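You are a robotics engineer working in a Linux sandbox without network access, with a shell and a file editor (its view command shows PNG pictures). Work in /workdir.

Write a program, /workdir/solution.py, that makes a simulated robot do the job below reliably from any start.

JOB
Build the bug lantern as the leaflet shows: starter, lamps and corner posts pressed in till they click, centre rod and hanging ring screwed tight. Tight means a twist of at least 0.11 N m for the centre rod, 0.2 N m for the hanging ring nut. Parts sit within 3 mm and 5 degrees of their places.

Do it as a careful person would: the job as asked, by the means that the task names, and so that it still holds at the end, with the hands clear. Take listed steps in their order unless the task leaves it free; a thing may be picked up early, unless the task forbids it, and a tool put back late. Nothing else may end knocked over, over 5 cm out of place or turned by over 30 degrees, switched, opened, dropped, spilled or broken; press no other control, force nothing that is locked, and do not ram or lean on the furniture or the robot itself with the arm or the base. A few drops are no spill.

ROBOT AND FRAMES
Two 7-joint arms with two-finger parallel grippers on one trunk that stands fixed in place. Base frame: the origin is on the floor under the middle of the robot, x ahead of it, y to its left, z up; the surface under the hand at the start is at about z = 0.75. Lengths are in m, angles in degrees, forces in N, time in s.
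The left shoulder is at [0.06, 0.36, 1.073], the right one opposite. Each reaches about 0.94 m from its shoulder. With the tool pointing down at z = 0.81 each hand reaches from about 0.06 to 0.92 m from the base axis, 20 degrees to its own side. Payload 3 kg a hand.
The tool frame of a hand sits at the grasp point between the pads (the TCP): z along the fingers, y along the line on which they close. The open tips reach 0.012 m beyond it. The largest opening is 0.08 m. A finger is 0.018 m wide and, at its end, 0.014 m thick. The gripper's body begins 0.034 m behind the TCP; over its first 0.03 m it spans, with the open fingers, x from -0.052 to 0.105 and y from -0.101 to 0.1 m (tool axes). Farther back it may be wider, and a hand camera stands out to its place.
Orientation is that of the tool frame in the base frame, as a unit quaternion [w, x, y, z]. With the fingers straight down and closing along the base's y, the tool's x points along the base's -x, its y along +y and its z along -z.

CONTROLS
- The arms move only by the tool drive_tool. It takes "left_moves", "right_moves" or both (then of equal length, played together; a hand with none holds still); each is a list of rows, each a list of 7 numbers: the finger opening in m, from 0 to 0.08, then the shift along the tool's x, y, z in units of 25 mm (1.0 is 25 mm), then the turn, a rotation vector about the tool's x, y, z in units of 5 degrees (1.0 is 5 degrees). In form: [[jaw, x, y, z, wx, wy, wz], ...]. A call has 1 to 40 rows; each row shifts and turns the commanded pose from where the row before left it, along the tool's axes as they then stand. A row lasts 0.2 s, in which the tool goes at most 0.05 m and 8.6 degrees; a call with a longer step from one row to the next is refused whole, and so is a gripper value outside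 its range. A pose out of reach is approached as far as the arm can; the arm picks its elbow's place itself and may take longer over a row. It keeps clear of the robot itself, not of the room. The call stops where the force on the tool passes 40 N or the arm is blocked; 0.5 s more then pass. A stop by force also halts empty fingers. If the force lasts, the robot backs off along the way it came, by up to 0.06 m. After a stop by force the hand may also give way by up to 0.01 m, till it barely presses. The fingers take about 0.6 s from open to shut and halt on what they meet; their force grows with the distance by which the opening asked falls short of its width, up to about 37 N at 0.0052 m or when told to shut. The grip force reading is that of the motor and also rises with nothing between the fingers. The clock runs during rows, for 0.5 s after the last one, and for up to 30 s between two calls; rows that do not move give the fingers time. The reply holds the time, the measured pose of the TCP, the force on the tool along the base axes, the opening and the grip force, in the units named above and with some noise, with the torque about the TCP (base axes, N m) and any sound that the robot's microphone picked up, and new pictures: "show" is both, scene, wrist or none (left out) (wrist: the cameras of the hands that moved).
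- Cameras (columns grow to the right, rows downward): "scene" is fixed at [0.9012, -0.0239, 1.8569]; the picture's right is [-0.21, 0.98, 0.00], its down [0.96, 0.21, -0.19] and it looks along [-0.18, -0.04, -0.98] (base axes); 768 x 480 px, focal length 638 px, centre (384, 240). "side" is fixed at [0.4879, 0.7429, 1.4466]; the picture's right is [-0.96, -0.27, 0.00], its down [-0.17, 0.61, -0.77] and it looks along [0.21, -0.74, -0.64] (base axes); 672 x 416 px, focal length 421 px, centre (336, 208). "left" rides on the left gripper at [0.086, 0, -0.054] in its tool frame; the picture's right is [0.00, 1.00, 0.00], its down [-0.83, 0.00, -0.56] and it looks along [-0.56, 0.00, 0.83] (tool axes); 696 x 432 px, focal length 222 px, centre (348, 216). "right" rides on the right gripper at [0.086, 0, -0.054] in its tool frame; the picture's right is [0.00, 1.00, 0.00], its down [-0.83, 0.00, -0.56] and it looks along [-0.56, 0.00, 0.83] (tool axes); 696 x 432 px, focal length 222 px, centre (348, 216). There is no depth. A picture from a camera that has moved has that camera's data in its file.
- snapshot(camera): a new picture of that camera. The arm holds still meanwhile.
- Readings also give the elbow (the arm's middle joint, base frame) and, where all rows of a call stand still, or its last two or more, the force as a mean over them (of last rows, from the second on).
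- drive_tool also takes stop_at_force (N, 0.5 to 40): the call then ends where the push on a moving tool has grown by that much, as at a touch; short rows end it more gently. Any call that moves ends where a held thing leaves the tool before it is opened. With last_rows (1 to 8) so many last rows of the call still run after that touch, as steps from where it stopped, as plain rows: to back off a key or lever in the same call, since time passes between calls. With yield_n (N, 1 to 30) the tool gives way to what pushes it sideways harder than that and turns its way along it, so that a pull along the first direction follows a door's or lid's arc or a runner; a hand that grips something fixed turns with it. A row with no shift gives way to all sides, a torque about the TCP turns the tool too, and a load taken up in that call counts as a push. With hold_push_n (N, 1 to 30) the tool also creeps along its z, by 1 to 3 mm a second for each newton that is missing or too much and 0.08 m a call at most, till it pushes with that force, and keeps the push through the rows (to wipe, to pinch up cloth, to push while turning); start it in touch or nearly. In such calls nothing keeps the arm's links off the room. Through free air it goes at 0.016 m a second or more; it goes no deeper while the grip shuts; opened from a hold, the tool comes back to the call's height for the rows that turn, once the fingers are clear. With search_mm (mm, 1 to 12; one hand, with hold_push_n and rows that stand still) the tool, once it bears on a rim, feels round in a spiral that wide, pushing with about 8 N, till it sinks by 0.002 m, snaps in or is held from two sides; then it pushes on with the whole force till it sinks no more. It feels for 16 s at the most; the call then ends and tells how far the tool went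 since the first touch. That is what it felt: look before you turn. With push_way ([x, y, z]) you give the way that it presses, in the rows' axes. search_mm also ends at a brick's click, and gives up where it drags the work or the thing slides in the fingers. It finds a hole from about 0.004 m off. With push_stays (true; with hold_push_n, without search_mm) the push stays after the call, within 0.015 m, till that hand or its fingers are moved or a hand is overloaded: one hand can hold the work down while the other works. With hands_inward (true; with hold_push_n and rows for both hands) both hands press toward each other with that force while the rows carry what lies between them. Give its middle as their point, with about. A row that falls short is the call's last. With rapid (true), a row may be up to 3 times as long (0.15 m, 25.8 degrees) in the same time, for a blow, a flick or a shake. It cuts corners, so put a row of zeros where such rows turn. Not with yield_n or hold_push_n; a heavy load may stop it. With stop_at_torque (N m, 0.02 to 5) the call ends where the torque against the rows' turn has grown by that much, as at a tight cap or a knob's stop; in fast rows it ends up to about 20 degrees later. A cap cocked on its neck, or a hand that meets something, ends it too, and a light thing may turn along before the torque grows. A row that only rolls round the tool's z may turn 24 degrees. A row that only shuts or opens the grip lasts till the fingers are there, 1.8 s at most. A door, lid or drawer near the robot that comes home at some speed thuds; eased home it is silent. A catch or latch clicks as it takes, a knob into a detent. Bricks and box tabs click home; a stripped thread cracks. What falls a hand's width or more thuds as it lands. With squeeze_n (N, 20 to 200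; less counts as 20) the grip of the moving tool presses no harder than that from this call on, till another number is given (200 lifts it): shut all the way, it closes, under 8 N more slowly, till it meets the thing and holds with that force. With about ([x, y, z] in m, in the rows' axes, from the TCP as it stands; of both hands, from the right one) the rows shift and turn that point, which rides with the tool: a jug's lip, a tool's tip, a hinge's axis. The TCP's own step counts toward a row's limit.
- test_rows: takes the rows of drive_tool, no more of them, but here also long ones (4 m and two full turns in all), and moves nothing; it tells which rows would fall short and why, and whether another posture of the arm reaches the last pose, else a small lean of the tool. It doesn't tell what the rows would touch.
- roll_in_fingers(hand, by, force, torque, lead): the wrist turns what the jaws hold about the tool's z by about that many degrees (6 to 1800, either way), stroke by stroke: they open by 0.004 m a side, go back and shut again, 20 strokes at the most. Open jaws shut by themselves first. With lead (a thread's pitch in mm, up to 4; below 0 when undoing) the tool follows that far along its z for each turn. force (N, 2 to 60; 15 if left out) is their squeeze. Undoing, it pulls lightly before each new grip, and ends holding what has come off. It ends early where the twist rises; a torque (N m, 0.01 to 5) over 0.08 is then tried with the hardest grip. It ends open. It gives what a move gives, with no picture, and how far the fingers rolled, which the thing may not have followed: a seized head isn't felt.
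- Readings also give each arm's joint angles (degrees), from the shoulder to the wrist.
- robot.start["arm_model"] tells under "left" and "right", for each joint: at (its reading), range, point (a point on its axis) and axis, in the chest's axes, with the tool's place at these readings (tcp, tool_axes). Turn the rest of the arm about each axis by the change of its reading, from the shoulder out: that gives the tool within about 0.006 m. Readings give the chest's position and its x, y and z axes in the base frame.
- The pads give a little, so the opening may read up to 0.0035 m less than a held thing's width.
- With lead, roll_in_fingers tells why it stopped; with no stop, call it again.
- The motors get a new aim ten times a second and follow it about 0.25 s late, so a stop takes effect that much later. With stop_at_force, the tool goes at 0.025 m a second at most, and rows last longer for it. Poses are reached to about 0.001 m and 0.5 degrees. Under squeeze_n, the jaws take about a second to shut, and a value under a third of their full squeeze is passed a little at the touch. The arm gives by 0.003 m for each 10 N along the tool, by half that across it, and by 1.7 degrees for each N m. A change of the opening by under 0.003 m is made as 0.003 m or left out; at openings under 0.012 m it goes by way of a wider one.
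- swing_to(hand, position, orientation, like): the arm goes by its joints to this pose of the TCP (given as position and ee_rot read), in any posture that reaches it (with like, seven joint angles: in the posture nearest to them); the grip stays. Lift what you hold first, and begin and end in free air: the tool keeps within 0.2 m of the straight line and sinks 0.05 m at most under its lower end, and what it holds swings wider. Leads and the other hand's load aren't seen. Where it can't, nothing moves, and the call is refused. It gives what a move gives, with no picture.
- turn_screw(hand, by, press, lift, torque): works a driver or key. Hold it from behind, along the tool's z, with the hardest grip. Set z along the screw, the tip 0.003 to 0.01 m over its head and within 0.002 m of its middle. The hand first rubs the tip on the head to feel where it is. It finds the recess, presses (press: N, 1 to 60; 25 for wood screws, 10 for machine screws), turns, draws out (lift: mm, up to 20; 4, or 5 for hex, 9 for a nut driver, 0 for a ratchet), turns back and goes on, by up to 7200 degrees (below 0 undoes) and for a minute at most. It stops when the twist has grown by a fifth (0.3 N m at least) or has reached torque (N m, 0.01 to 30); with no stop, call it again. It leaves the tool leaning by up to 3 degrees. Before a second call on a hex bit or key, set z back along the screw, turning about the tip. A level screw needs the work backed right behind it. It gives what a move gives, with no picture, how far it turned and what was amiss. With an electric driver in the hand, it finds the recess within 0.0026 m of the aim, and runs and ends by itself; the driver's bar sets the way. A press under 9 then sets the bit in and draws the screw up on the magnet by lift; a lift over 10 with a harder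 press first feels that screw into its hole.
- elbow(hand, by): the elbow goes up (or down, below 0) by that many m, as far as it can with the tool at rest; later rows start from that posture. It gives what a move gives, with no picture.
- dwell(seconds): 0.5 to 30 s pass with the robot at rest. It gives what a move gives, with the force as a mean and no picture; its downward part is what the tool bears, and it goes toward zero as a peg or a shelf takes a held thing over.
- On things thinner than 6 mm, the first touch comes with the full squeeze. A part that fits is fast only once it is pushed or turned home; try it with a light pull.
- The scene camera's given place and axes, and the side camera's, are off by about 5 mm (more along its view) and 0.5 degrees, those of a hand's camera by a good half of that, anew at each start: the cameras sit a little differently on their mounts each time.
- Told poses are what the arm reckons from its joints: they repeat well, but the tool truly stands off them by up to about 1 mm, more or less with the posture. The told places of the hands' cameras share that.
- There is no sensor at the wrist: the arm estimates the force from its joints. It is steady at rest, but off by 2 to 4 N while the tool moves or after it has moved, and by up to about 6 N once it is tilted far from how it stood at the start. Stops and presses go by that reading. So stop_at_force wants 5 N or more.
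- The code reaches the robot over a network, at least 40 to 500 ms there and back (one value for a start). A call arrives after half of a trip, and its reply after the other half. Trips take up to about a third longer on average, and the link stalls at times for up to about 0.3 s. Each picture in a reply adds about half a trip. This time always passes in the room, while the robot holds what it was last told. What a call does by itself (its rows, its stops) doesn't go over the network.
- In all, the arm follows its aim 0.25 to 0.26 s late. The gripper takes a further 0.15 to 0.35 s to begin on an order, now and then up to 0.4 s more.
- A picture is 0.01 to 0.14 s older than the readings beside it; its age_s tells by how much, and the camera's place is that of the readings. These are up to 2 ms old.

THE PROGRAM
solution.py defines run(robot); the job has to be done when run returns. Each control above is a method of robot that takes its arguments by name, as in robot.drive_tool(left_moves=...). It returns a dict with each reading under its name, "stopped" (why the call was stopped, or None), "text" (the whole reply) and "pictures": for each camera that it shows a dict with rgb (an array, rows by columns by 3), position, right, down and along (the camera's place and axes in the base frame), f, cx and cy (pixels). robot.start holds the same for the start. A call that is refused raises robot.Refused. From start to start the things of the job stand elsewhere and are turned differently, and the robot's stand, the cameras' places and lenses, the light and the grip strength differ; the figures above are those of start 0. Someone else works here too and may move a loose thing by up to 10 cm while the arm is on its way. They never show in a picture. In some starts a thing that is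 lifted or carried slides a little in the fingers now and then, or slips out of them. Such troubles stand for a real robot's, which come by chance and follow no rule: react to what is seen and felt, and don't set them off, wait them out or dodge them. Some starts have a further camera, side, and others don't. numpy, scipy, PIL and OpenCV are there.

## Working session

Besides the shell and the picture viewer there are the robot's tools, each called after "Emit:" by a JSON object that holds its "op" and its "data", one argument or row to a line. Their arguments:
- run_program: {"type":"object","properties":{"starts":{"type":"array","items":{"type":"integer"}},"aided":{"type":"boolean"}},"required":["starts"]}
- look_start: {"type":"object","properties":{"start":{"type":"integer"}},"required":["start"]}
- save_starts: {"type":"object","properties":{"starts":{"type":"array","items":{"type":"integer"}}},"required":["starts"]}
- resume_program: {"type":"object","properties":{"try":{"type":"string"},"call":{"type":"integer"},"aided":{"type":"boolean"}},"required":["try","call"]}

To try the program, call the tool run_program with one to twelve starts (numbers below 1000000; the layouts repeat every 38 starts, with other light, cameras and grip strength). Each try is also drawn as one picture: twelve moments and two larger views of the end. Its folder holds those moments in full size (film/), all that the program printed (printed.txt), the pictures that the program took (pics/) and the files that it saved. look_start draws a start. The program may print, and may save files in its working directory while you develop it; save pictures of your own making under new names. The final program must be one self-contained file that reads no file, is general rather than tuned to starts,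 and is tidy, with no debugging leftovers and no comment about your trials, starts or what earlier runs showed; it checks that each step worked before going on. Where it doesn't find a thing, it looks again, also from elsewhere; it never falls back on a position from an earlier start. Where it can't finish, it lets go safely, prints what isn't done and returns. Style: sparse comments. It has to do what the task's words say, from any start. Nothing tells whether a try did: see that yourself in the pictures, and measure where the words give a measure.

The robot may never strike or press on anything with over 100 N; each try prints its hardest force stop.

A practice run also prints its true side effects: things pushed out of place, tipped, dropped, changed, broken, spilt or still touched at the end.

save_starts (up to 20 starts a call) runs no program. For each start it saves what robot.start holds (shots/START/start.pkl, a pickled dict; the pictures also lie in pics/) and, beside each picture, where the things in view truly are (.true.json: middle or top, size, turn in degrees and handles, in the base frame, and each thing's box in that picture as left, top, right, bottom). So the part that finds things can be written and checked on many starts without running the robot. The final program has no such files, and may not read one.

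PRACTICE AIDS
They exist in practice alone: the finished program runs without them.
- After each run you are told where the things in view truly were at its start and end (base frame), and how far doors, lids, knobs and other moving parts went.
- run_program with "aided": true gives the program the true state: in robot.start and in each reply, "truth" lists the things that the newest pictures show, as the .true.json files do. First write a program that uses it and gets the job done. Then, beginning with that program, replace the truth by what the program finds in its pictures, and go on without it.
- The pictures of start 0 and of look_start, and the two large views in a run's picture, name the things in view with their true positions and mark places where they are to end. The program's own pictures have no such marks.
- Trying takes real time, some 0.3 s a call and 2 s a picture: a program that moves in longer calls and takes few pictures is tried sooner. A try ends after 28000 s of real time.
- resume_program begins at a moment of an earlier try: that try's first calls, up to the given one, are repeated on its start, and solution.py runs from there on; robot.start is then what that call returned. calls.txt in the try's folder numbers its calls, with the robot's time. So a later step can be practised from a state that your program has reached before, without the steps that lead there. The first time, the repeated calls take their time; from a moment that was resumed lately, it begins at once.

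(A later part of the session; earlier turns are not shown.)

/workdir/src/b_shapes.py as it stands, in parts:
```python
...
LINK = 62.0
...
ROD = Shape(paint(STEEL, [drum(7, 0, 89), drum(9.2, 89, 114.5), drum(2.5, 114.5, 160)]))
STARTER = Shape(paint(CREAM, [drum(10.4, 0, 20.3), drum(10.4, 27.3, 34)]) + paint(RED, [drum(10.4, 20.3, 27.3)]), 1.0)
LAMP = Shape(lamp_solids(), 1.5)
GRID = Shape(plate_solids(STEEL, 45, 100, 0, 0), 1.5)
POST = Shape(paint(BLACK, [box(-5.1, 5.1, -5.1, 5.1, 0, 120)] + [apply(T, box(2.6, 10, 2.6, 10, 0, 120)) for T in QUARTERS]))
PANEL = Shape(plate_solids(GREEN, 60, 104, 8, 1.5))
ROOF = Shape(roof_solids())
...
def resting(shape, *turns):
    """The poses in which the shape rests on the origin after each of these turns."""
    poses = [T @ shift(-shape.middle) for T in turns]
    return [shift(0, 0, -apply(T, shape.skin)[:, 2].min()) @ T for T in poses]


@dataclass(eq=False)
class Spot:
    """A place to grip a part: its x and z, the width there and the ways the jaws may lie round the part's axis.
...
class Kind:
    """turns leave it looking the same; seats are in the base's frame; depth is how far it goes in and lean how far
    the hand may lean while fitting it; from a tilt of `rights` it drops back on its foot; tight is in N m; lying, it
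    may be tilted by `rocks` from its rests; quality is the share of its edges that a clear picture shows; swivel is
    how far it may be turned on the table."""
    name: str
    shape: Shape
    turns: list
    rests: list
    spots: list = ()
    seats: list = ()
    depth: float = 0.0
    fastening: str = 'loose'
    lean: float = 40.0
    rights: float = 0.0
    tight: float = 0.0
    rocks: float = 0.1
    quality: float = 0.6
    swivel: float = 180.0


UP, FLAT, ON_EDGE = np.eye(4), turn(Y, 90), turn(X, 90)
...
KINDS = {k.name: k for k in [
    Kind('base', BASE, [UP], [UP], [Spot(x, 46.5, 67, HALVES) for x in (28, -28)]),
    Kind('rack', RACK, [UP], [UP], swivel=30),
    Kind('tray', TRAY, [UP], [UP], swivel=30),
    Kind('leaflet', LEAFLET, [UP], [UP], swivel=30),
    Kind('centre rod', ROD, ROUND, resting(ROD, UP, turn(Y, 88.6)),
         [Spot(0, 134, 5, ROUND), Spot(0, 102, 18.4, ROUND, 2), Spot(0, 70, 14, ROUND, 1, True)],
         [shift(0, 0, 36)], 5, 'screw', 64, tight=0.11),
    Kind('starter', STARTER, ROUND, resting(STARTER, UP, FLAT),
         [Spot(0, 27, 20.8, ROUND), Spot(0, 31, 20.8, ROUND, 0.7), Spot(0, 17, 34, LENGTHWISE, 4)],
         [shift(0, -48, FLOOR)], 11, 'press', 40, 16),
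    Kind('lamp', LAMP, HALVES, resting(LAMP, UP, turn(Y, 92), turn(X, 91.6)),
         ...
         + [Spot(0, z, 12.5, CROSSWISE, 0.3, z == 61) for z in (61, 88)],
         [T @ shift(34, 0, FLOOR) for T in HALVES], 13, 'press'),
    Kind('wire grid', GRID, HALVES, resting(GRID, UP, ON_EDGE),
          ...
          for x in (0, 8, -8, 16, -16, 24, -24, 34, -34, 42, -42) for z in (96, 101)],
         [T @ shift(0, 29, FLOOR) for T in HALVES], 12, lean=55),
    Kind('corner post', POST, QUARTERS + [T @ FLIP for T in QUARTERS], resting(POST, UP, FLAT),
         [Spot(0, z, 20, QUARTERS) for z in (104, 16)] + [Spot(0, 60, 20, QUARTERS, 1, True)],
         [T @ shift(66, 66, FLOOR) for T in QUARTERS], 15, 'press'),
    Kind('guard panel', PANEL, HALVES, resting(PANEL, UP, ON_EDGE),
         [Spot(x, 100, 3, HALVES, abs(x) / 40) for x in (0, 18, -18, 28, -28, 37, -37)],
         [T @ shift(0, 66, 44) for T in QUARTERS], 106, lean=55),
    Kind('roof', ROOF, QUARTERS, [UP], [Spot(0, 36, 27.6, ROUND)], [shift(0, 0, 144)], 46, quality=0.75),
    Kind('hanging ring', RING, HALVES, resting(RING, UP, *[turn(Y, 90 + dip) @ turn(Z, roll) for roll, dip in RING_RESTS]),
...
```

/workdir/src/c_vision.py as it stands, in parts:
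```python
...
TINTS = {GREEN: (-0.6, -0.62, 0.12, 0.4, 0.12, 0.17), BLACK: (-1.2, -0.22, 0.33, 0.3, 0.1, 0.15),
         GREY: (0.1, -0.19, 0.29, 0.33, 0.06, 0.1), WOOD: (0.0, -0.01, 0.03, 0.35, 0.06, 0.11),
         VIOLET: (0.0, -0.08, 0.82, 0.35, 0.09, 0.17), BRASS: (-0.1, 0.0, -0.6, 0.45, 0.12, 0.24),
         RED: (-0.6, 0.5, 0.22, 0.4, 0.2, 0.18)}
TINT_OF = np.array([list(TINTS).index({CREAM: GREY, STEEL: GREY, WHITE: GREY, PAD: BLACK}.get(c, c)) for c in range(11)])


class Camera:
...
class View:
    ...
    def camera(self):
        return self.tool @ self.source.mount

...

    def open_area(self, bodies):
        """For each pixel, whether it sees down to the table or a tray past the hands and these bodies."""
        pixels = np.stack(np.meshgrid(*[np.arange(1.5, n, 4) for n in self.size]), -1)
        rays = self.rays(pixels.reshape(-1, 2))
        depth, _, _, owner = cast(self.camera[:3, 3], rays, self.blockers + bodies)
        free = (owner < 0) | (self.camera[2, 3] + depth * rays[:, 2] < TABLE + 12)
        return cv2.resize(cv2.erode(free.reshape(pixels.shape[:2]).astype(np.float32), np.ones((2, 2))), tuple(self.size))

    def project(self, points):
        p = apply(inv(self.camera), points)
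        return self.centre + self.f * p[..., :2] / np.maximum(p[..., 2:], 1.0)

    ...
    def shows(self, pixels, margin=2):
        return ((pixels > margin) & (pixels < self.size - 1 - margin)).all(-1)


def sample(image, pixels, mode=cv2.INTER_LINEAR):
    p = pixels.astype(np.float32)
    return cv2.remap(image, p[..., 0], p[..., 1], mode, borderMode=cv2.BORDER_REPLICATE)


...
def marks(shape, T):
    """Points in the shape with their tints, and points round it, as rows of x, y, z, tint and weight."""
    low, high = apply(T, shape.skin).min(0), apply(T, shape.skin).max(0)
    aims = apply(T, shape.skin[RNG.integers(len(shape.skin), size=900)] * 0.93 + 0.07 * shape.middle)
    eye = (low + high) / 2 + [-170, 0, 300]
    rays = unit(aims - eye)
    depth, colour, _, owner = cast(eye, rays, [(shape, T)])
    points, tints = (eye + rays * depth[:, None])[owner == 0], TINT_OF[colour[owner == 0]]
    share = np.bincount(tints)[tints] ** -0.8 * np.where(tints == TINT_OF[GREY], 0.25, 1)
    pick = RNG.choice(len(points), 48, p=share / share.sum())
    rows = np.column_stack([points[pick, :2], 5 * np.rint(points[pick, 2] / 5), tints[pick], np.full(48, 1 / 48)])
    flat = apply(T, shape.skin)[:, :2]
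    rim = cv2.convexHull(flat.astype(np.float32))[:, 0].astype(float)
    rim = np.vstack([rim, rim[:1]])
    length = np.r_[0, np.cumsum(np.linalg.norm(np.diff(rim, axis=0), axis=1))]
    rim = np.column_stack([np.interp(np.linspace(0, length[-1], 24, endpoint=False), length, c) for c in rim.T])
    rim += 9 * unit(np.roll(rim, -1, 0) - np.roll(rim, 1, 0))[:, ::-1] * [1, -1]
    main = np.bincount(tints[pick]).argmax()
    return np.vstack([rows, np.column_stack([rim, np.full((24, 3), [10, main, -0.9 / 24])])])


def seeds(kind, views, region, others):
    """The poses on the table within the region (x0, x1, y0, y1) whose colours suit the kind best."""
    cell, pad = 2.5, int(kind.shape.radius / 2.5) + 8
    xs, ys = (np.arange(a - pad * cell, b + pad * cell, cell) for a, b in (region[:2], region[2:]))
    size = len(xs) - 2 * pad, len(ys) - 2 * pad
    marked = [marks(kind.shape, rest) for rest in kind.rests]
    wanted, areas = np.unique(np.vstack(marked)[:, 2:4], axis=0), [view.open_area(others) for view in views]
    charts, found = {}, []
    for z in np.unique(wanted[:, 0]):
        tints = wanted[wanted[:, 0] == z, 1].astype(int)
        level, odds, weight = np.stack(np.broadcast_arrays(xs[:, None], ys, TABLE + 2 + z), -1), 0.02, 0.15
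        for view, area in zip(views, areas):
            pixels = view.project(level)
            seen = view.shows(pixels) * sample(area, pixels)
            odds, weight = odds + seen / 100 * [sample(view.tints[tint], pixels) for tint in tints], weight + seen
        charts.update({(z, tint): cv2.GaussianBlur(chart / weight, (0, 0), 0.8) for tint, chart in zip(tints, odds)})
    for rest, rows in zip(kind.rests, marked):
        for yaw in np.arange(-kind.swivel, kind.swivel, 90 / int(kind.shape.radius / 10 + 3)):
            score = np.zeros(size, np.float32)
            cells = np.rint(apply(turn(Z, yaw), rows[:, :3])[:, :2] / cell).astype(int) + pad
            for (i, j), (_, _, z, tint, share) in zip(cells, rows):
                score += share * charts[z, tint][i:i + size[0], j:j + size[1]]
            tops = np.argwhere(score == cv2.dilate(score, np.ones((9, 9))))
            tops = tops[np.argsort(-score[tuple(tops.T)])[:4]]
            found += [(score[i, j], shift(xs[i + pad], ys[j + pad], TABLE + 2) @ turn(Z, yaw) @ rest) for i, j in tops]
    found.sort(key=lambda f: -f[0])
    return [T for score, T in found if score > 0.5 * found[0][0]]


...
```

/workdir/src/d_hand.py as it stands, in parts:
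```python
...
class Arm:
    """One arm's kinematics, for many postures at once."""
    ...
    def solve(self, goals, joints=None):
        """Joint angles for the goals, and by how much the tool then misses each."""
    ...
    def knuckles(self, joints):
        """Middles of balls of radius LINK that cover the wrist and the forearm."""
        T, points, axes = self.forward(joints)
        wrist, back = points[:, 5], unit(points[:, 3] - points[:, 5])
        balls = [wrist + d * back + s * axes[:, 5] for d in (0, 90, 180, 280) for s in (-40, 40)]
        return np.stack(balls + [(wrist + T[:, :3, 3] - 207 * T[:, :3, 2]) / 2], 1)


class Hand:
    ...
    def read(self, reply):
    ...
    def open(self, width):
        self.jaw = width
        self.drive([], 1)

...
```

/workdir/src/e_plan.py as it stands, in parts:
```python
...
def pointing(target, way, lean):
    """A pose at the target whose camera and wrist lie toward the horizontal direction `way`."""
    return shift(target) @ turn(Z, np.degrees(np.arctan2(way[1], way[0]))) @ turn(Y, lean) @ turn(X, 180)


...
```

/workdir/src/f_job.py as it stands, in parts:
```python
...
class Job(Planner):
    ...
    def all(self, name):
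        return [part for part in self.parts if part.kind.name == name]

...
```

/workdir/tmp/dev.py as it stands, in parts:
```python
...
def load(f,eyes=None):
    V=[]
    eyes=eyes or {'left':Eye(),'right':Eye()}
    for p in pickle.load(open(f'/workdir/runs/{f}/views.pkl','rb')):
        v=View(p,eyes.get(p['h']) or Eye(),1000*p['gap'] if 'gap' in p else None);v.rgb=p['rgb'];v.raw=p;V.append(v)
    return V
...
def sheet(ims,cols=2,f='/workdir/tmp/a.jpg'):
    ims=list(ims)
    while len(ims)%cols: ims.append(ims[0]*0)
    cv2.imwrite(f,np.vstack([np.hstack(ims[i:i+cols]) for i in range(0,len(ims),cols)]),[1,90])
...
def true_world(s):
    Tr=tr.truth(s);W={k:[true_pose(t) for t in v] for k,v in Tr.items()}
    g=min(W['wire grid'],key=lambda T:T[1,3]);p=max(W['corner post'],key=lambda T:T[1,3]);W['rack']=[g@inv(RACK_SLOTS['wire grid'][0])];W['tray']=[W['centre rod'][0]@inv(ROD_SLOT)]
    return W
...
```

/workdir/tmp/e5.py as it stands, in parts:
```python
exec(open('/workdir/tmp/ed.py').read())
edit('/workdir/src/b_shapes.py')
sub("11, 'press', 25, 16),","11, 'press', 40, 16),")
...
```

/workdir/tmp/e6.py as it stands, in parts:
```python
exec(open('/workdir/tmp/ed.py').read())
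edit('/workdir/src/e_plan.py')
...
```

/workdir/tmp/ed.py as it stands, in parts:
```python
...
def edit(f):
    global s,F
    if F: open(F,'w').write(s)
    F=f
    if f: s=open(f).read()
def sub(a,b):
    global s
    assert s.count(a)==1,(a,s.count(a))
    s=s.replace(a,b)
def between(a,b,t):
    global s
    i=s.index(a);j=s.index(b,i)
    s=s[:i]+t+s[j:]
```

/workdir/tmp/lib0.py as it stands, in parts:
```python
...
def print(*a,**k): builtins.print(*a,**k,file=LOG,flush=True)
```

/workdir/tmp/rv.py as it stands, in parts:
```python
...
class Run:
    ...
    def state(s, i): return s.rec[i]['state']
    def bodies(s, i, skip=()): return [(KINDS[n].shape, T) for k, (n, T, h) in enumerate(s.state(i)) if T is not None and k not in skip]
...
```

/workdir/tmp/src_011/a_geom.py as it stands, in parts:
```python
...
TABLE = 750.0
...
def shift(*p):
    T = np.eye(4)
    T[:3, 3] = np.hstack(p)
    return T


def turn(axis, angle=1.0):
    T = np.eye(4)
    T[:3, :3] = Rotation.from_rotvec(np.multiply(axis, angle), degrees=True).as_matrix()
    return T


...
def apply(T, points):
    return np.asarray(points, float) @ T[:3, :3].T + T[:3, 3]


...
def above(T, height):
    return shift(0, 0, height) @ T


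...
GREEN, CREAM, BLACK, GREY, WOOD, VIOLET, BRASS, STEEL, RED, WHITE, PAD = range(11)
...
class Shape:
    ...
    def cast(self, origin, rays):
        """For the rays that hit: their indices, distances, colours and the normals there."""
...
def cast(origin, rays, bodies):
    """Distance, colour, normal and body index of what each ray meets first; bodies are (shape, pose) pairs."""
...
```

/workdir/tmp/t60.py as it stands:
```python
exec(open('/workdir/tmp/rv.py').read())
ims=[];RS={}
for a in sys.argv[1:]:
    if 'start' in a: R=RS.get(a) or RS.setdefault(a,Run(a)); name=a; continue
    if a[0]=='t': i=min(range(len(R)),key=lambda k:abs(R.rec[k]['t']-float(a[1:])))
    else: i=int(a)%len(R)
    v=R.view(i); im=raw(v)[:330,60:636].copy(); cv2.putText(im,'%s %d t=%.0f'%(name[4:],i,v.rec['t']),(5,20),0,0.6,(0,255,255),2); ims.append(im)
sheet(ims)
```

```bash
cd /workdir/runs; for d in 009_start193 010_start332 011_start40 011_start53 011_start67 011_start76 012_start113 012_start78 013_start11; do echo "== $d"; grep -B3 "left the tool" $d/log.txt | grep -v SETBACK | grep -v '^--' | cut -c1-250 | tail -8; done; grep -l "left the tool" */calls.txt */printed.txt 2>/dev/null
```

```text
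== 009_start193
w41 t13.3 r [0.7212 0.0544 0.8043] err [ 0.2 -0.1  0. ] 0.00 F [2.3, 0.5, 1.2] T [-0.01, -0.08, -0.01] gap 0.0096 46.8  
w52 t15.2 r [0.7208 0.055  0.8097] err [-0.2  0.5 -4.6] 0.23 F [-0.9, 1.2, -12.0] T [-0.15, -0.1, -0.11] gap 0.0096 47.1  
[([0.693, 0.056, 0.777], -91.0, 3)]
w57 t16.2 r [0.7222 0.0549 0.9076] err [  1.2   0.4 -26.7] 0.37 F [0.1, 1.8, 1.5] T [-0.2, -0.19, 0.01] gap 0.0 36.2 stopped in row 3 (right hand): the held thing left the tool; the commanded pose is now the measured one 
== 010_start332
 1990   589  108     #242 r drive 1  [ 958.  -404.5  886.6] q [  6  71 -15  48 -63  25 -88] F [3.1, -1.4, -1.1] T [-0.27, -0.01, -0.09] gap 24.6/0  
 1997   592  108     #243 r drive 1 {'stop_at_force': 8} [ 958.  -405.6  842.1] q [  5  78 -15  41 -61  26 -88] F [1.2, -0.4, -1.3] T [-0.48, -0.07, 0.0] gap 24.6/0  
 2004   594  108     #244 r drive 1  [ 958.1 -405.4  842.2] q [  5  78 -15  41 -61  26 -88] F [1.2, -0.3, -1.5] T [-0.49, -0.08, -0.01] gap 11.5/40  {'right_mean force': [1.19, -0.42, -1.4]}
 2010   596  108     #245 r drive 3  [ 958.1 -404.3  871.8] q [  5  73 -15  46 -62  26 -88] F [2.2, -1.0, -1.9] T [-0.36, -0.02, -0.17] gap 0.0/31 stopped in row 3 (right hand): the held thing left the tool; the commanded pose is now the measured one
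== 011_start40
 1605   514  169     #238 r drive 1 {'stop_at_force': 8} [ 689.4 -317.7  844.9] q [  4  32  -1 109   0  39 -57] F [-1.3, -1.6, 0.8] T [0.28, -0.14, 0.08] gap 38.6/0  {'stops so far': '1, the hardest at 40 N'}
 1608   516  169     #239 r drive 1  [ 689.4 -317.7  844.9] q [  4  32  -1 109   0  39 -57] F [-1.3, -1.6, 0.7] T [0.27, -0.12, 0.09] gap 25.9/49  {'right_mean force': [-1.31, -1.55, 0.75], 'stops so far': '1, the hardest at 40 N'}
 1608   516  169 PLACE lamp right [-34.   0.  30.] early 0 cost 3.1 lean 0 room 3.8 [ 37.  48.  -0.  77.  -0.  56. -47.]
 1614   517  170     #240 r drive 23  [ 689.6 -317.7  971.9] q [  4  20   0 107   0  53 -57] F [1.0, 0.7, -2.3] T [0.02, 0.0, 0.07] gap 0.0/33 stopped in row 4 (right hand): the held thing left the tool; the commanded pose is now the measured one {'s
== 011_start53
 1590   504  177     #235 r drive 1  [ 618.4 -218.9  844.7] q [ 17  25  -3 122   2  33 -87] F [0.7, 0.5, -0.3] T [-0.11, -0.01, -0.02] gap 26.0/46  {'right_mean force': [0.71, 0.55, -0.39]}
 1590   504  177 PLACE lamp right [-34.   0.  30.] early 0 cost 4.3 lean 0 room 3.4 [ 40.  58.   0.  59.   0.  63. -43.]
 1595   506  177 JUMP violet lamp [ 503. -255.  736.] -2.0 130 nearest before [ 617. -220.  807.]
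 1595   506  177     #236 r drive 22  [ 619.2 -218.3  973.8] q [ 16  11  -2 119   1  49 -86] F [0.2, -1.1, -0.2] T [0.15, -0.05, 0.02] gap 0.0/32 stopped in row 4 (right hand): the held thing left the tool; the commanded pose is now the measured one 
 2428   782  417   sight1 0.60 [-0.2  0.  -0.5  0.3 -1.7 -0.4] ERR [ 1.1 -0.5 -0.8] tilt 90.2/92 yaw -42.9/176.0
 2442   782  428 LAY lamp [ 919.5 -270.   759.8] z[-52 -85  -3] yaw 58.8
 2469   795  428 JUMP violet lamp [ 855. -237.  764.] -178.0 84 nearest before [ 892. -278.  760.]
 2469   795  428     #319 r drive 40  [ 869.2 -280.1  894.3] q [  11   48   -7   88   -6    5 -162] F [-0.6, -0.2, -0.2] T [-0.03, -0.01, -0.04] gap 0.0/31 stopped in row 4 (right hand): the held thing left the tool; the commanded pose is now the mea
== 011_start67
 1165   377  109     #148 l drive 1  [700.4 102.2 914.4] q [  10   35   14   93  -10   53 -183] F [4.0, -0.6, 0.3] T [-0.01, -0.02, 0.04] gap 10.9/0  {'left_mean force': [3.71, -1.03, 0.39]}
 1169   378  109     #149 l drive 4  [698.4 103.3 959.5] q [   9   32   15   92   -9   58 -184] F [0.2, 0.0, -0.1] T [-0.05, 0.0, 0.03] gap 10.9/0  {'left_mean force': [0.59, 0.2, -0.49]}
 1853   688  120     #307 l drive 8  [684.2  99.1 908.9] q [ 20  33   4  97  -3  51 -13] F [-0.2, 1.6, 1.3] T [-0.17, -0.06, 0.01] gap 15.8/0  
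 1855   689  120     #308 l drive 1  [684.7  99.5 909.1] q [ 19  32   4  97  -3  50 -13] F [-0.2, -0.7, 1.2] T [0.14, -0.04, -0.03] gap 15.8/0  
 1857   691  120     #309 l drive 1  [686.  101.7 908.2] q [ 19  33   4  97  -3  51 -13] F [3.1, 3.4, 0.9] T [0.02, 0.02, -0.01] gap 5.6/50  {'left_mean force': [1.8, 2.13, 0.93]}
 1865   694  120     #310 l drive 8  [686.4  94.5 911.4] q [  -6   38   34   95  -25   54 -180] F [3.9, -2.3, -0.2] T [0.03, 0.0, 0.05] gap 0.0/38 stopped in row 8 (left hand): the held thing left the tool; the commanded pose is now the measured one 
 1869   696  120     #311 l drive 1  [686.3  94.3 911.5] q [  -6   38   34   95  -25   54 -180] F [0.6, 0.7, 1.3] T [-0.03, 0.0, 0.01] gap 10.9/0  {'left_mean force': [0.72, 0.6, 1.37]}
 1872   698  120     #312 l drive 4  [685.1  95.6 956.3] q [  -7   34   36   94  -23   59 -181] F [1.5, -0.8, -0.1] T [0.02, 0.1, -0.05] gap 10.9/0  {'left_mean force': [1.47, -0.61, -0.42]}
== 011_start76
 1051   309   96     #140 r drive 1  [656.2   1.6 912.7] q [ 10  39  26  90 -19  56 -82] F [-1.4, 0.5, -1.6] T [-0.16, -0.22, -0.07] gap 15.9/0  
 1055   310   96     #141 r drive 1  [657.1   1.9 911.4] q [ 10  39  26  90 -19  55 -82] F [2.6, 2.0, -1.1] T [-0.23, -0.21, -0.02] gap 4.7/33  {'right_mean force': [0.8, 1.34, -0.93]}
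 1059   312   96 JUMP bug lantern base [662.  -7. 775.] -105.0 1 nearest before [659.   1. 773.]
 1059   312   96     #142 r drive 8  [659.7   3.4 913.7] q [ 19  37  15  90 -11  54 -24] F [4.8, 3.1, -2.4] T [-0.06, -0.04, 0.04] gap 0.0/26 stopped in row 3 (right hand): the held thing left the tool; the commanded pose is now the measured one 
 1063   313   96     #143 r drive 1  [658.6   6.4 913.1] q [ 19  37  15  89 -11  54 -25] F [-0.7, 4.0, -3.0] T [0.22, -0.1, 0.13] gap 10.4/0  {'right_mean force': [0.52, 4.08, -2.87]}
 1066   314   96     #144 r drive 3  [658.5   2.7 959.7] q [ 18  34  16  88 -10  59 -25] F [-0.1, 0.4, -0.9] T [-0.26, 0.1, 0.02] gap 11.0/0  {'right_mean force': [-0.31, 0.1, -0.6]}
== 012_start113
 3021   884  176     #494 l drive 1  [705.3 359.  853.5] q [ 21  35 -23 105  19  43 -12] F [0.0, -0.2, 1.7] T [-0.02, 0.03, 0.02] gap 2.9/36  {'left_mean force': [-0.28, 0.15, 1.57], 'stops so far': '7, the hardest at 43 N'}
 3021   884  177 PLACE guard panel left [-66.   0.  44.] early 0 cost 5.1 lean 0 room 2.6 [31. 44. -0. 80. -0. 56. 29.]
 3027   886  177 JUMP guard panel [708. 306. 772.] -1.0 90 nearest before [668. 308. 806.]
 3027   886  177     #495 l drive 20  [ 705.5  359.3 1008.3] q [ 24  22 -26 101  10  60  -7] F [-0.7, 1.7, -0.2] T [-0.17, -0.21, 0.1] gap 0.0/28 stopped in row 4 (left hand): the held thing left the tool; the commanded pose is now the measured one {
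== 012_start78
  495   154   57     #52 r drive 1  [ 798.6 -285.8  887.9] q [  3  46   4  76  -3  58 -23] F [-2.4, -0.6, 1.6] T [0.15, -0.51, 0.24] gap 5.6/45  {'right_mean force': [-2.42, -0.65, 1.6]}
  495   154   57 PLACE centre rod right [ 0.  0. 36.] early 0 cost 3.6 lean 0 room 12.0 [ 34.  39.   0.  84.   0.  57. -56.]
  501   156   57 JUMP centre rod [ 697. -283.  763.] -96.0 88 nearest before [ 797. -286.  834.]
  501   156   57     #53 r drive 16  [ 789.  -238.7  969.3] q [  5  40   6  74  -4  66 -26] F [-2.5, -1.6, 0.3] T [0.43, -0.33, 0.15] gap 0.0/32 stopped in row 4 (right hand): the held thing left the tool; the commanded pose is now the measured one 
  873   321  108     #123 r drive 1  [ 690.5 -398.5  774.2] q [ -8  41   5 123   4 -12  -9] F [-1.5, -1.3, 2.7] T [0.11, -0.1, 0.22] gap 2.5/45  {'right_mean force': [-1.56, -1.6, 2.97]}
  873   321  108 PLACE centre rod right [ 0.  0. 36.] early 0 cost 7.6 lean 60 room 12.0 [ 84.  47. -57. 106. -88.   6. -41.]
  879   323  108 JUMP centre rod [ 699. -268.  763.] 94.0 89 nearest before [ 697. -283.  763.]
  879   323  108     #124 r drive 39  [ 690.9 -400.4  949.5] q [ -9  16   6 128   4   7  -9] F [-1.7, -1.1, 0.6] T [-0.01, -0.11, 0.04] gap 0.0/33 stopped in row 5 (right hand): the held thing left the tool; the commanded pose is now the measured one
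== 013_start11
  944   310   91     #129 l drive 1  [795.4 290.9 857.4] q [  3  48   4  77  -4  55 -83] F [0.3, -0.9, -0.8] T [0.01, 0.12, -0.14] gap 20.1/33  {'left_mean force': [0.07, -0.72, -0.83]}
  944   310   92 PLACE corner post left [66. 66. 30.] early 0 cost 3.0 lean 0 room 11.3 [ 30.  51.   0.  69.   0.  60. -63.]
  949   311   92 JUMP corner post [886. 349. 767.] 95.0 95 nearest before [795. 370. 814.]
  949   311   92     #130 l drive 19  [ 795.2  290.9 1001.3] q [  2  39   5  72  -3  70 -83] F [0.5, 0.9, -0.3] T [-0.1, 0.02, -0.2] gap 0.0/25 stopped in row 4 (left hand): the held thing left the tool; the commanded pose is now the measured one 
```

```bash
cd /workdir/tmp; export OMP_NUM_THREADS=1; python3 t60.py 013_start4 -5 -2 013_start5 -5 -2 013_start10 -5 -2 012_start113 102 103
```

```text
(no output)
```

View /workdir/tmp/a.jpg

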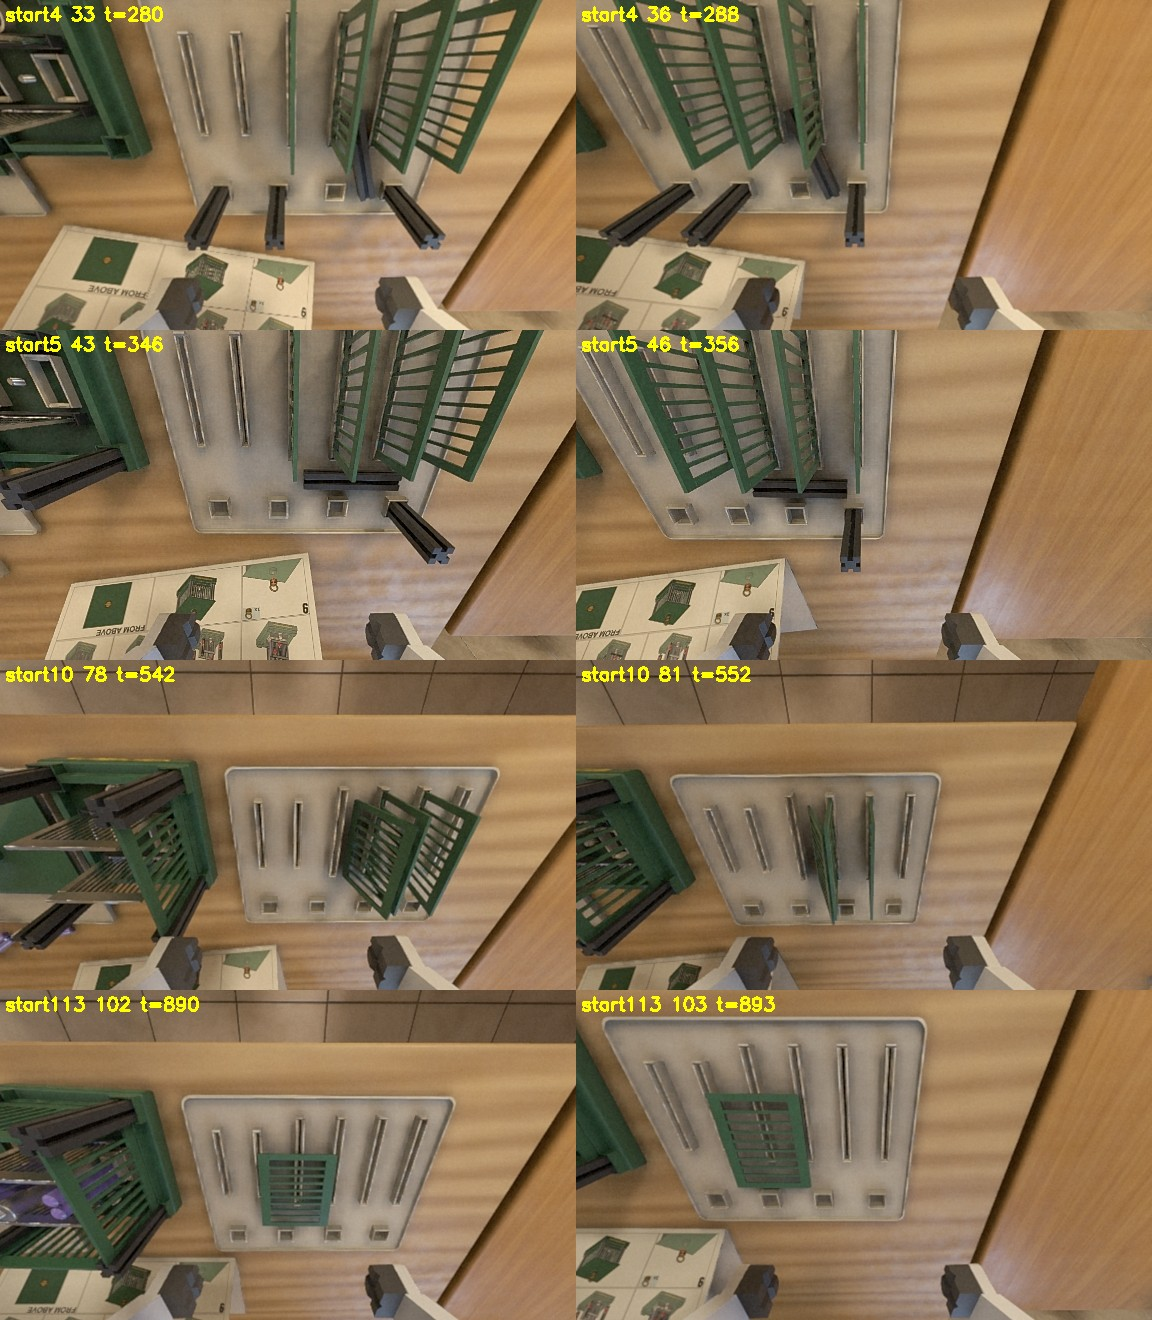

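```bash
cd /workdir/tmp; export OMP_NUM_THREADS=1; cat > t70.py <<'E'
exec(open('/workdir/tmp/dev.py').read())
d=pickle.load(open('/workdir/shots/0/start.pkl','rb'))
print(d['arm_model']['left']['range'])
A=Arm(d,'left')
for n in (0,1,5,6,9,20,33):
    W=true_world(n);print(n,W['rack'][0][:2,3],W['tray'][0][:2,3])
for y in (150,300,450,520):
    for lean in (90,80,70):
        T=pointing([615,y,839],-X,lean)
        q,m=A.solve(T[None]);print('horiz',y,lean,(T[:3,0]*10).round(),(T[:3,2]*10).round(),q[0].round(),m.round(1), (A.knuckles(q)[0,:,2].min()-TABLE-LINK).round())
for y in (150,300,450):
  for s in (1,-1):
    for a in (22,50):
        T=shift(620,y,780+(a-22)*2.5)@turn(Y,-a)@pointing([0,0,0],s*Y,0)
        q,m=A.solve(T[None]);print('scoop',y,s,a,(T[:3,2]*10).round(),q[0].round(),m.round(1), (A.knuckles(q)[0,:,2].min()-TABLE-LINK).round())
E
python3 t70.py; cat mock.py | head -120
```

```text
[[-164.0, 164.0], [-99.0, 99.0], [-164.0, 164.0], [6.0, 174.0], [-164.0, 164.0], [-33.0, 179.0], [-209.0, 119.0]]
0 [710. 280.] [ 710. -280.]
1 [710. 380.] [ 700. -178.]
5 [710. 430.] [ 710. -130.]
6 [710. 380.] [ 710. -180.]
9 [710. 330.] [ 710. -230.]
20 [726.58 380.39] [ 700.78 -193.03]
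33 [710. 330.] [ 712.23 -219.66]
horiz 150 90 [ -0.  -0. -10.] [10.  0. -0.] [105.  90. -58. 131.  52. -24.  59.] [88.3] 6.0
horiz 150 80 [ -2.  -0. -10.] [10.  0. -2.] [104.  90. -62. 134.  31. -24.  75.] [63.1] 26.0
horiz 150 70 [-3. -0. -9.] [ 9.  0. -3.] [104.  90. -70. 136.  -5. -24. 103.] [55.8] 87.0
horiz 300 90 [ -0.  -0. -10.] [10.  0. -0.] [ 98.  90. -58. 138.  47. -24.  64.] [150.1] 13.0
horiz 300 80 [ -2.  -0. -10.] [10.  0. -2.] [ 96.  90. -65. 142.  14. -24.  83.] [135.7] 63.0
horiz 300 70 [-3. -0. -9.] [ 9.  0. -3.] [ 81.  57. -60. 142.  13. -24.  46.] [139.8] 107.0
horiz 450 90 [ -0.  -0. -10.] [10.  0. -0.] [-102.   90.   58.  139.  -42.  -24.  -73.] [135.5] 18.0
horiz 450 80 [ -2.  -0. -10.] [10.  0. -2.] [-100.   90.   59.  140.  -34.  -24.  -74.] [123.9] 23.0
horiz 450 70 [-3. -0. -9.] [ 9.  0. -3.] [-92.  76.  63. 140. -14. -24. -67.] [118.6] 70.0
horiz 520 90 [ -0.  -0. -10.] [10.  0. -0.] [-102.   90.   56.  131.  -61.  -24.  -47.] [109.3] -5.0
horiz 520 80 [ -2.  -0. -10.] [10.  0. -2.] [-102.   90.   59.  135.  -39.  -24.  -66.] [91.] 12.0
horiz 520 70 [-3. -0. -9.] [ 9.  0. -3.] [-103.   90.   69.  138.    1.  -24.  -99.] [78.7] 78.0
scoop 150 1 22 [ 4. -0. -9.] [ 36.  36. -16. 127. -16.  -2. -49.] [0.] 125.0
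scoop 150 1 50 [ 8. -0. -6.] [ 78.  48. -55. 137.  -5. -24. -36.] [23.8] 125.0
scoop 150 -1 22 [ 4. -0. -9.] [ 40.  37. -17. 127.   9.  -2. 110.] [0.] 124.0
scoop 150 -1 50 [ 8. -0. -6.] [ 67.  41. -38. 134.  24. -24. 110.] [26.5] 117.0
scoop 300 1 22 [ 4. -0. -9.] [ 13.  33.  -7. 135.  -5.  -9. -77.] [0.] 124.0
scoop 300 1 50 [ 8. -0. -6.] [ 33.  25. -22. 142.  11. -24. -84.] [62.] 161.0
scoop 300 -1 22 [ 4. -0. -9.] [ 13.  33.  -7. 135.  -5.  -9. 103.] [0.] 124.0
scoop 300 -1 50 [ 8. -0. -6.] [ 40.  28. -32. 141.  -2. -24. 110.] [61.4] 155.0
scoop 450 1 22 [ 4. -0. -9.] [ -19.   33.   10.  134.    8.   -8. -109.] [0.] 124.0
scoop 450 1 50 [ 8. -0. -6.] [ -56.   32.   45.  143.    6.  -24. -122.] [57.8] 154.0
scoop 450 -1 22 [ 4. -0. -9.] [-19.  33.  10. 134.   8.  -8.  71.] [0.] 124.0
scoop 450 -1 50 [ 8. -0. -6.] [-56.  32.  45. 143.   6. -24.  58.] [57.8] 154.0
# usage: mock.py [render] starts...
exec(open('/workdir/tmp/dev.py').read())
exec(compile(open('/workdir/src/z_dev.py').read(),'/workdir/src/z_dev.py','exec'))
REV={v:k for k,v in TRUE_NAMES.items()}
class Mock:
    class Refused(Exception): pass
    def __init__(s,n,render):
        s.d=pickle.load(open(f'/workdir/shots/{n}/start.pkl','rb'));s.render=render;s.t=0;rng=np.random.default_rng(n)
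        W=true_world(n);s.things=[Thing(KINDS[REV.get(k,k)],T) for k,v in W.items() for T in v]
        for t in s.things:
            low=apply(t.place,t.kind.shape.skin)[:,2].min()-TABLE
            t.place=above(t.place,(4 if low>2 else 0)-low)
        mid=(W['rack'][0]+W['tray'][0])[:3,3]/2
        s.things.append(Thing(KINDS['leaflet'],at(mid[0]+rng.uniform(205,240),mid[1]+rng.uniform(20,110),750,rng.uniform(-12,12))))
        tree=cKDTree([p for p in skin_of([(t.kind.shape,t.pose) for t in s.things]) if p[2]>756])
        R={**pickle.load(open('/workdir/tmp/ringsA.pkl','rb'))[0],**pickle.load(open('/workdir/tmp/ringsB.pkl','rb'))[0]};T=R[n]
        if n in(1,30): T=shift(np.r_[(apply(W['tray'][0],[100,60,0] if n==1 else [0,-60,0])-apply(T,RING.middle))[:2],0])@T
        T=Planner.grounded(type('P',(),{'parts':[]}),Thing(KINDS['hanging ring']),T,100,30);loc=apply(inv(W['tray'][0]),apply(T,RING.middle));T=above(T,4*(loc[0]<125))
        T=min((shift(d,0)@T for d in rng.normal(size=(200,2))*3),key=lambda P:np.linalg.norm((P-T)[:2,3])+50*(tree.query(apply(P,RING.skin))[0].min()<2.5))
        s.things.append(Thing(KINDS['hanging ring'],T))
        s.base=[t for t in s.things if t.kind.name=='base'][0]
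        s.H={}
        for h in('left','right'):
            H=s.H[h]=Hand(type('R',(),{'start':s.d}),h);H.arm.low,H.arm.high=np.array(s.d['arm_model'][h]['range']).T;H.arm.low[3]=30;H.cmd=H.pose;H.push=0;H.mount=MOUNT@twist(rng.normal(size=6)*[1.8,1.8,3,.2,.2,.2])
        s.start=dict(s.d);s.start['pictures']={h:s.picture(h) for h in s.H};s.start['truth']=s.truth();s.warned=set()
    def truth(s): return [dict(name=TRUE_NAMES.get(t.kind.name,t.kind.name),centre=apply(t.pose,t.kind.shape.middle)/1000,yaw=round(yaw_of(t.pose),1),tilt=round(angle_between(t.pose[:3,2],Z),1)) for t in s.things]
    def picture(s,h):
        H=s.H[h];C=H.pose@MOUNT;rgb=np.full((432,696,3),100,np.uint8)
        if s.render:
            M=H.pose@H.mount;px=np.stack(np.meshgrid(np.arange(696),np.arange(432)),-1).reshape(-1,2)+RNG.uniform(-.4,.4,(696*432,2))
            rays=unit(np.c_[(px-[347.5,215.5])/222,np.ones(len(px))])@M[:3,:3].T
            B=[(t.kind.shape,t.pose) for t in s.things]+[(PALM,H.pose)]+finger_bodies(H.pose,H.gap)+s.H['left' if h=='right' else 'right'].bodies()
            out=[]
            for r in np.array_split(rays,8):
                d,c,n,o=cast(M[:3,3],r,B);out.append(COLOURS[c]*(0.75+0.3*(n@unit(np.array([-.5,.4,.7]))))[:,None])
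            rgb=cv2.GaussianBlur(np.vstack(out).reshape(432,696,3),(0,0),.6).clip(0,255).astype(np.uint8)
        return dict(rgb=rgb,position=C[:3,3]/1000,right=C[:3,0],down=C[:3,1],along=C[:3,2],f=222,cx=348,cy=216)
    def reply(s,stopped=None,**k):
        r=dict(stopped=stopped,text='',time_s=s.t,truth=s.truth(),**k)
        for h,H in s.H.items():
            x,y,z,w=Rotation.from_matrix(H.pose[:3,:3]).as_quat()
            r.update({h+'_position':H.pose[:3,3]/1000,h+'_ee_rot':[w,x,y,z],h+'_joint angles':H.joints,h+'_finger_gap':H.gap/1000,h+'_wrist_force':[0,0,round(1.7*H.push,1)],h+'_torque':[0,0,.35*bool(H.part and getattr(H.part,'spin',0)>2165)],h+'_grasp_force':0})
        return r
    def snapshot(s,camera): s.t+=.4;return dict(pictures={camera:s.picture(camera)},truth=s.truth())
    def test_rows(s,**k): return dict(text='')
    def dwell(s,**k): return s.reply()
    def roll_in_fingers(s,**k): return s.reply()
    def swing_to(s,hand,position,orientation,like):
        note('WARN swing');H=s.H[hand];H.joints=np.array(like);H.cmd=H.pose=H.arm.forward(H.joints[None])[0][0];return s.reply()
    def warn(s,*a):
        if a[:3] not in s.warned: s.warned.add(a[:3]);note('WARN',*a)
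    def drive_tool(s,**k):
        h='left' if 'left_moves' in k else 'right';H=s.H[h];O=s.H['left' if h=='right' else 'right'];rows=k[h+'_moves'];assert 0<len(rows)<=40;s.t+=.6;heard={}
        for row in rows:
            assert all(type(v) is float for v in row) and 0<=row[0]<=.08
            d=np.r_[np.array(row[1:4])*25,np.array(row[4:])*5];assert np.linalg.norm(d[:3])<=50 and np.linalg.norm(d[3:])<=(8.6 if d[:5].any() else 24)
            s.t+=max(.2,np.linalg.norm(d[:3])/25*('stop_at_force' in k))
            jaw=row[0]*1000
            if jaw!=H.jaw: s.t+=.8
            H.jaw=jaw
            if H.part and jaw>H.gap:
                p=H.part;H.part=None
                if p.holder is H:
                    p.put(p.pose)
                    for seat in p.kind.seats:
                        if np.linalg.norm((s.base.pose@seat-p.pose)[:2,3])<3: p.put(above(p.pose,(s.base.pose@seat-p.pose)[2,3]-6*(p.kind.name=='centre rod' and getattr(p,'n',0))) if p.kind.fastening=='screw' else min((s.base.pose@above(seat,-6*(p.kind.name=='centre rod'))@S for S in p.kind.turns),key=lambda T:apart(T,p.pose)[1]));p.n=1;break
                    else:
                        if p is not s.base: p.put(Planner.grounded(type('P',(),{'parts':[]}),p,p.pose,0,30));low=apply(p.pose,p.kind.shape.skin)[:,2].min()-TABLE;note('  released at',round(low,1));p.put(above(p.pose,(4 if low>3 else 0)-low))
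            if not H.part and jaw<1:
                dist,p,spot=min(((np.linalg.norm(apply(t.pose,[sp.x,0,sp.z])-H.pose[:3,3]),t,sp) for t in s.things for sp in t.kind.spots if any(abs((t.pose@S)[:3,1]@H.pose[:3,1])>.66 for S in sp.spins)),key=lambda a:a[0])
                if dist<20:
                    y=max(((p.pose@S)[:3,1] for S in spot.spins),key=lambda y:y@H.pose[:3,1]);P=p.pose
                    if spot.spins is not ROUND: P=spun(P,H.pose[:3,3],unit(np.cross(y,H.pose[:3,1])),angle_between(y,H.pose[:3,1]))
                    P=shift(-H.pose[:3,1]*((apply(P,[spot.x,0,spot.z])-H.pose[:3,3])@H.pose[:3,1]))@P
                    p.put(P,H);H.part=p;H.gap=spot.width;p.clicked=False
            if not H.part: H.gap=jaw
            if not d.any(): continue
            if k.get('hold_push_n') and not H.part:
                p=min(s.things,key=lambda t:np.linalg.norm(apply(t.pose,t.kind.shape.middle)-H.pose[:3,3]));p.put(H.cmd@twist(d)@inv(H.cmd)@p.pose)
            if H.part and H.part.kind.fastening=='screw' and np.linalg.norm((H.part.pose-s.base.pose)[:2,3])<3: H.part.spin=getattr(H.part,'spin',0)-H.cmd[2,:3]@d[3:]
            H.cmd=H.cmd@twist(d);T=H.cmd;H.push=0
            if k.get('stop_at_force')==6 and not H.part and min(abs(H.gap-20),abs(H.gap-4))<.1 and T[2,3]<782: H.push=782-T[2,3]+2.1;T=above(T,H.push-2.1)
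            if H.part and H.part.holder is H and H.part is not s.base:
                P=T@H.part.place
                for seat in H.part.kind.seats:
                    e=(P-s.base.pose@seat)[:3,3]+[0,0,7*(H.part.kind.fastening=='screw' and 'stop_at_force' not in k)]
                    if np.linalg.norm(e[:2])<2.5 and e[2]<0: H.push=-e[2];T=above(T,H.push);break
                if H.push>9 and not H.part.clicked: heard={'heard':'snap'};H.part.clicked=True
            q,miss=H.arm.solve(T[None],H.joints);H.joints=q[0];H.pose=H.arm.forward(q)[0][0]
            if miss[0]>2: s.warn('short',h,round(s.t/10),miss.round(),H.joints.round())
            for t in s.things:
                if t is not H.part and np.linalg.norm(t.pose[:3,3]-H.pose[:3,3])<450:
                    pts=skin_of([(t.kind.shape,t.pose)]);r=room(pts,H.pose,H.gap)
                    if r<-0.3: s.warn('hand hits',h,t.kind.name,round(r,1))
            if min(headroom(H.pose,H.gap))<0: s.warn('table',h,0)
            r=room(skin_of(O.bodies())[::3],H.pose,H.gap,30)
            if r<5: s.warn('hands meet',h,round(s.t/10),round(r,1))
            if k.get('stop_at_force',40)<40 and H.push>2: H.cmd=H.pose;H.push=0;return s.reply('stopped: force')
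        return s.reply(**heard)
render=sys.argv[1]=='render'
if not render:
    def truest(kind,T,taken=()):
        c=[t.pose@S for t in M.things if t.kind.name==kind.name and not any(alike(kind,t.pose,S,10,180) for S in taken) for S in (kind.turns if T is not None else [UP])]
        return c[0] if T is None else min(c,key=lambda P:sum(apart(P,T)))
    search=lambda kind,views,region,others,taken=():(truest(kind,None,taken),1.)
    settle=track=lambda kind,T,*a:(truest(kind,T),1.)
    def fit(shape,T,*a,**k):
        kind=[k for k in KINDS.values() if k.shape is shape][0];return truest(kind,T),.8,None
    calibrate=lambda *a:None
    joined=lambda b:b[0][0]
for n in sys.argv[1+render:]:
    LOG=open(f'/workdir/tmp/mock/{n}.txt','w');W0=time.time()
    ONLY=os.environ.get('ONLY');M=Mock(int(n),render);dev_run(M,ONLY and (lambda job,name:name.split()[-1] in ONLY),files=False);LOG.close()
    L=open(f'/workdir/tmp/mock/{n}.txt').read().splitlines()
    print(n,"lays",sum("LAY" in l for l in L),'skews',[l.split('skew')[1].split()[0] for l in L if 'PICK' in l and 'skew 0' not in l],'drags',sum('DRAGGED' in l for l in L),L[-1][:150] if L[-1] else L[-2][:150],flush=True)
    for l in L:
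        if "WARN" in l or "SETBACK" in l or "GAVE" in l: print('    ',l[:170])
```

```bash
cd /workdir; rm -rf tmp/src_013; cp -r src tmp/src_013; cd src; cat > /tmp/e1.py <<'E'
exec(open('/workdir/tmp/ed.py').read())
edit('b_shapes.py')
sub('''@dataclass(eq=False)
class Spot:''','''def perches(shape, lying, dips, axis=Y):
    """Poses in which a shape that lies like this may be propped on other things."""
    return [above(T, height) for dip, T in zip(dips, resting(shape, *[turn(axis, dip) @ lying for dip in dips]))
            for height in (0, 16)[:1 + (abs(dip) < 15)]]


def plate_perches(shape):
    return perches(shape, ON_EDGE, (0, 10, 22, 35, 52, 70), X) + perches(shape, ON_EDGE, (8, 20))


@dataclass(eq=False)
class Spot:''')
sub('''    swivel: float = 180.0
''','''    swivel: float = 180.0
    perches: list = ()
''')
sub("64, tight=0.11),","64, tight=0.11, perches=perches(ROD, FLAT, (0, -8, 8, -18, 18, -30, -45, -62))),")
sub("11, 'press', 40, 16),","11, 'press', 40, 16, perches=perches(STARTER, FLAT, (0, -25, 25))),")
sub("13, 'press'),","13, 'press',\n         perches=[T for lying in (FLAT, FLAT @ turn(Z, 90)) for T in perches(LAMP, lying, (-10, 10, -25, 25))]),")
sub("12, lean=55),","12, lean=55, perches=plate_perches(GRID)),")
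sub("15, 'press'),","15, 'press', perches=perches(POST, FLAT, (0, 7, 17, 30, 48, 68))),")
sub("106, lean=55),","106, lean=55, perches=plate_perches(PANEL)),")
sub("46, quality=0.75),","46, quality=0.75,\n         perches=perches(ROOF, UP, (3, 8, 18))),")
edit('c_vision.py')
between("    def open_area(self","    def project(",'''    def relief(self, bodies):
        """For each pixel, how high above the table it meets the hands or these bodies."""
        pixels = np.stack(np.meshgrid(*[np.arange(1.5, n, 4) for n in self.size]), -1)
        rays = self.rays(pixels.reshape(-1, 2))
        depth, _, _, owner = cast(self.camera[:3, 3], rays, self.blockers + bodies)
        height = (self.camera[2, 3] + depth * rays[:, 2] - TABLE) * (owner >= 0)
        return cv2.resize(cv2.dilate(height.reshape(pixels.shape[:2]), np.ones((2, 2))), tuple(self.size))

    def glints(self, bodies):
        """For each pixel, in per cent, how much it looks like steel: grey, with edges that are not these bodies'."""
        light = np.log(self.image.mean(2) + 20)
        edges = np.minimum(1, np.hypot(*np.gradient(light)) / 0.06) ** 2
        pixels = self.project(np.vstack([apply(T, shape.edges[:, 0]) for shape, T in bodies] or [np.zeros((1, 3))]))
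        known = np.zeros(light.shape, np.uint8)
        known[tuple(np.rint(pixels[self.shows(pixels)]).astype(int).T[::-1])] = 1
        fresh = 1 - cv2.dilate(known, np.ones((5, 5))).astype(np.float32)
        grey = self.tints[TINT_OF[[GREY, BLACK]]].sum(0, dtype=np.float32)
        return cv2.GaussianBlur(edges * grey * fresh, (0, 0), 2) / (cv2.GaussianBlur(fresh, (0, 0), 2) + 0.15)

''')
sub('''    points, tints = (eye + rays * depth[:, None])[owner == 0], TINT_OF[colour[owner == 0]]
''','''    points, tints = (eye + rays * depth[:, None])[owner == 0], np.where(colour == STEEL, GLINT, TINT_OF[colour])[owner == 0]
''')
sub('''for c in range(11)])
''','''for c in range(11)])
GLINT = len(TINTS)
''')
between("    wanted, areas =","    for rest, rows in zip",'''    wanted, reliefs = np.unique(np.vstack(marked)[:, 2:4], axis=0), [view.relief(others) for view in views]
    layers = [[*view.tints, view.glints(others) if GLINT in wanted[:, 1] else None] for view in views]
    charts, found = {}, []
    for z in np.unique(wanted[:, 0]):
        tints = wanted[wanted[:, 0] == z, 1].astype(int)
        level, odds, weight = np.stack(np.broadcast_arrays(xs[:, None], ys, TABLE + 2 + z), -1), 0.02, 0.15
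        for view, relief, layer in zip(views, reliefs, layers):
            pixels = view.project(level)
            seen = view.shows(pixels) * (sample(relief, pixels) < 12 + 0.6 * z)
            odds, weight = odds + seen / 100 * [sample(layer[tint], pixels) for tint in tints], weight + seen
        charts.update({(z, tint): cv2.GaussianBlur(np.float32(chart / weight), (0, 0), 0.8) for tint, chart in zip(tints, odds)})
''')
edit(None)
E
python3 /tmp/e1.py; cd ../tmp; cat > drops.py <<'E'
exec(open('/workdir/tmp/rv.py').read())
CASES=[('013_start6','centre rod',[17,18]),('013_start9','centre rod',[17,18]),('013_start5','centre rod',[17,18]),('012_start78','centre rod',[17,18]),
('013_start4','corner post',[-5,-4]),('013_start5','corner post',[-5,-4]),('013_start11','corner post',[38,39]),('013_start10','guard panel',[-5,-4]),('012_start113','guard panel',[102,103]),
('013_start0','wire grid',[-5,-4]),('013_start2','wire grid',[-5,-4]),('013_start0','centre rod',[17,18]),('013_start6','guard panel',[-5,-4])]
def case(k):
    name,kind,idx=CASES[k];R=Run(name);idx=[i%len(R) for i in idx];V=[R.view(i) for i in idx];S=R.state(idx[0])
    j=[j for j,(n,T,h) in enumerate(S) if n==kind and T is not None and h is None][0]
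    others=R.bodies(idx[0],(j,));taken=[T for i,(n,T,h) in enumerate(S) if n==kind and i!=j and T is not None]
    ts=[t for t in R.rec[idx[-1]]['truth'] if t['name']==kind and all(np.linalg.norm(1000*np.array(t['centre'])-apply(T,KINDS[kind].shape.middle))>8 for T in taken)]
    return R,KINDS[kind],V,S[j][1],others,taken,ts[0] if ts else None
E
cat > t71.py <<'E'
exec(open('/workdir/tmp/drops.py').read())
ims=[]
for k in (0,1,2,3,9,10):
    R,kind,V,T,others,taken,t=case(k)
    for v in V[:1]: ims.append(cv2.cvtColor((2.5*v.glints(others)).clip(0,255).astype(np.uint8),8)[:330,60:636])
sheet(ims)
E
OMP_NUM_THREADS=1 python3 t71.py
```

```text
(no output)
```

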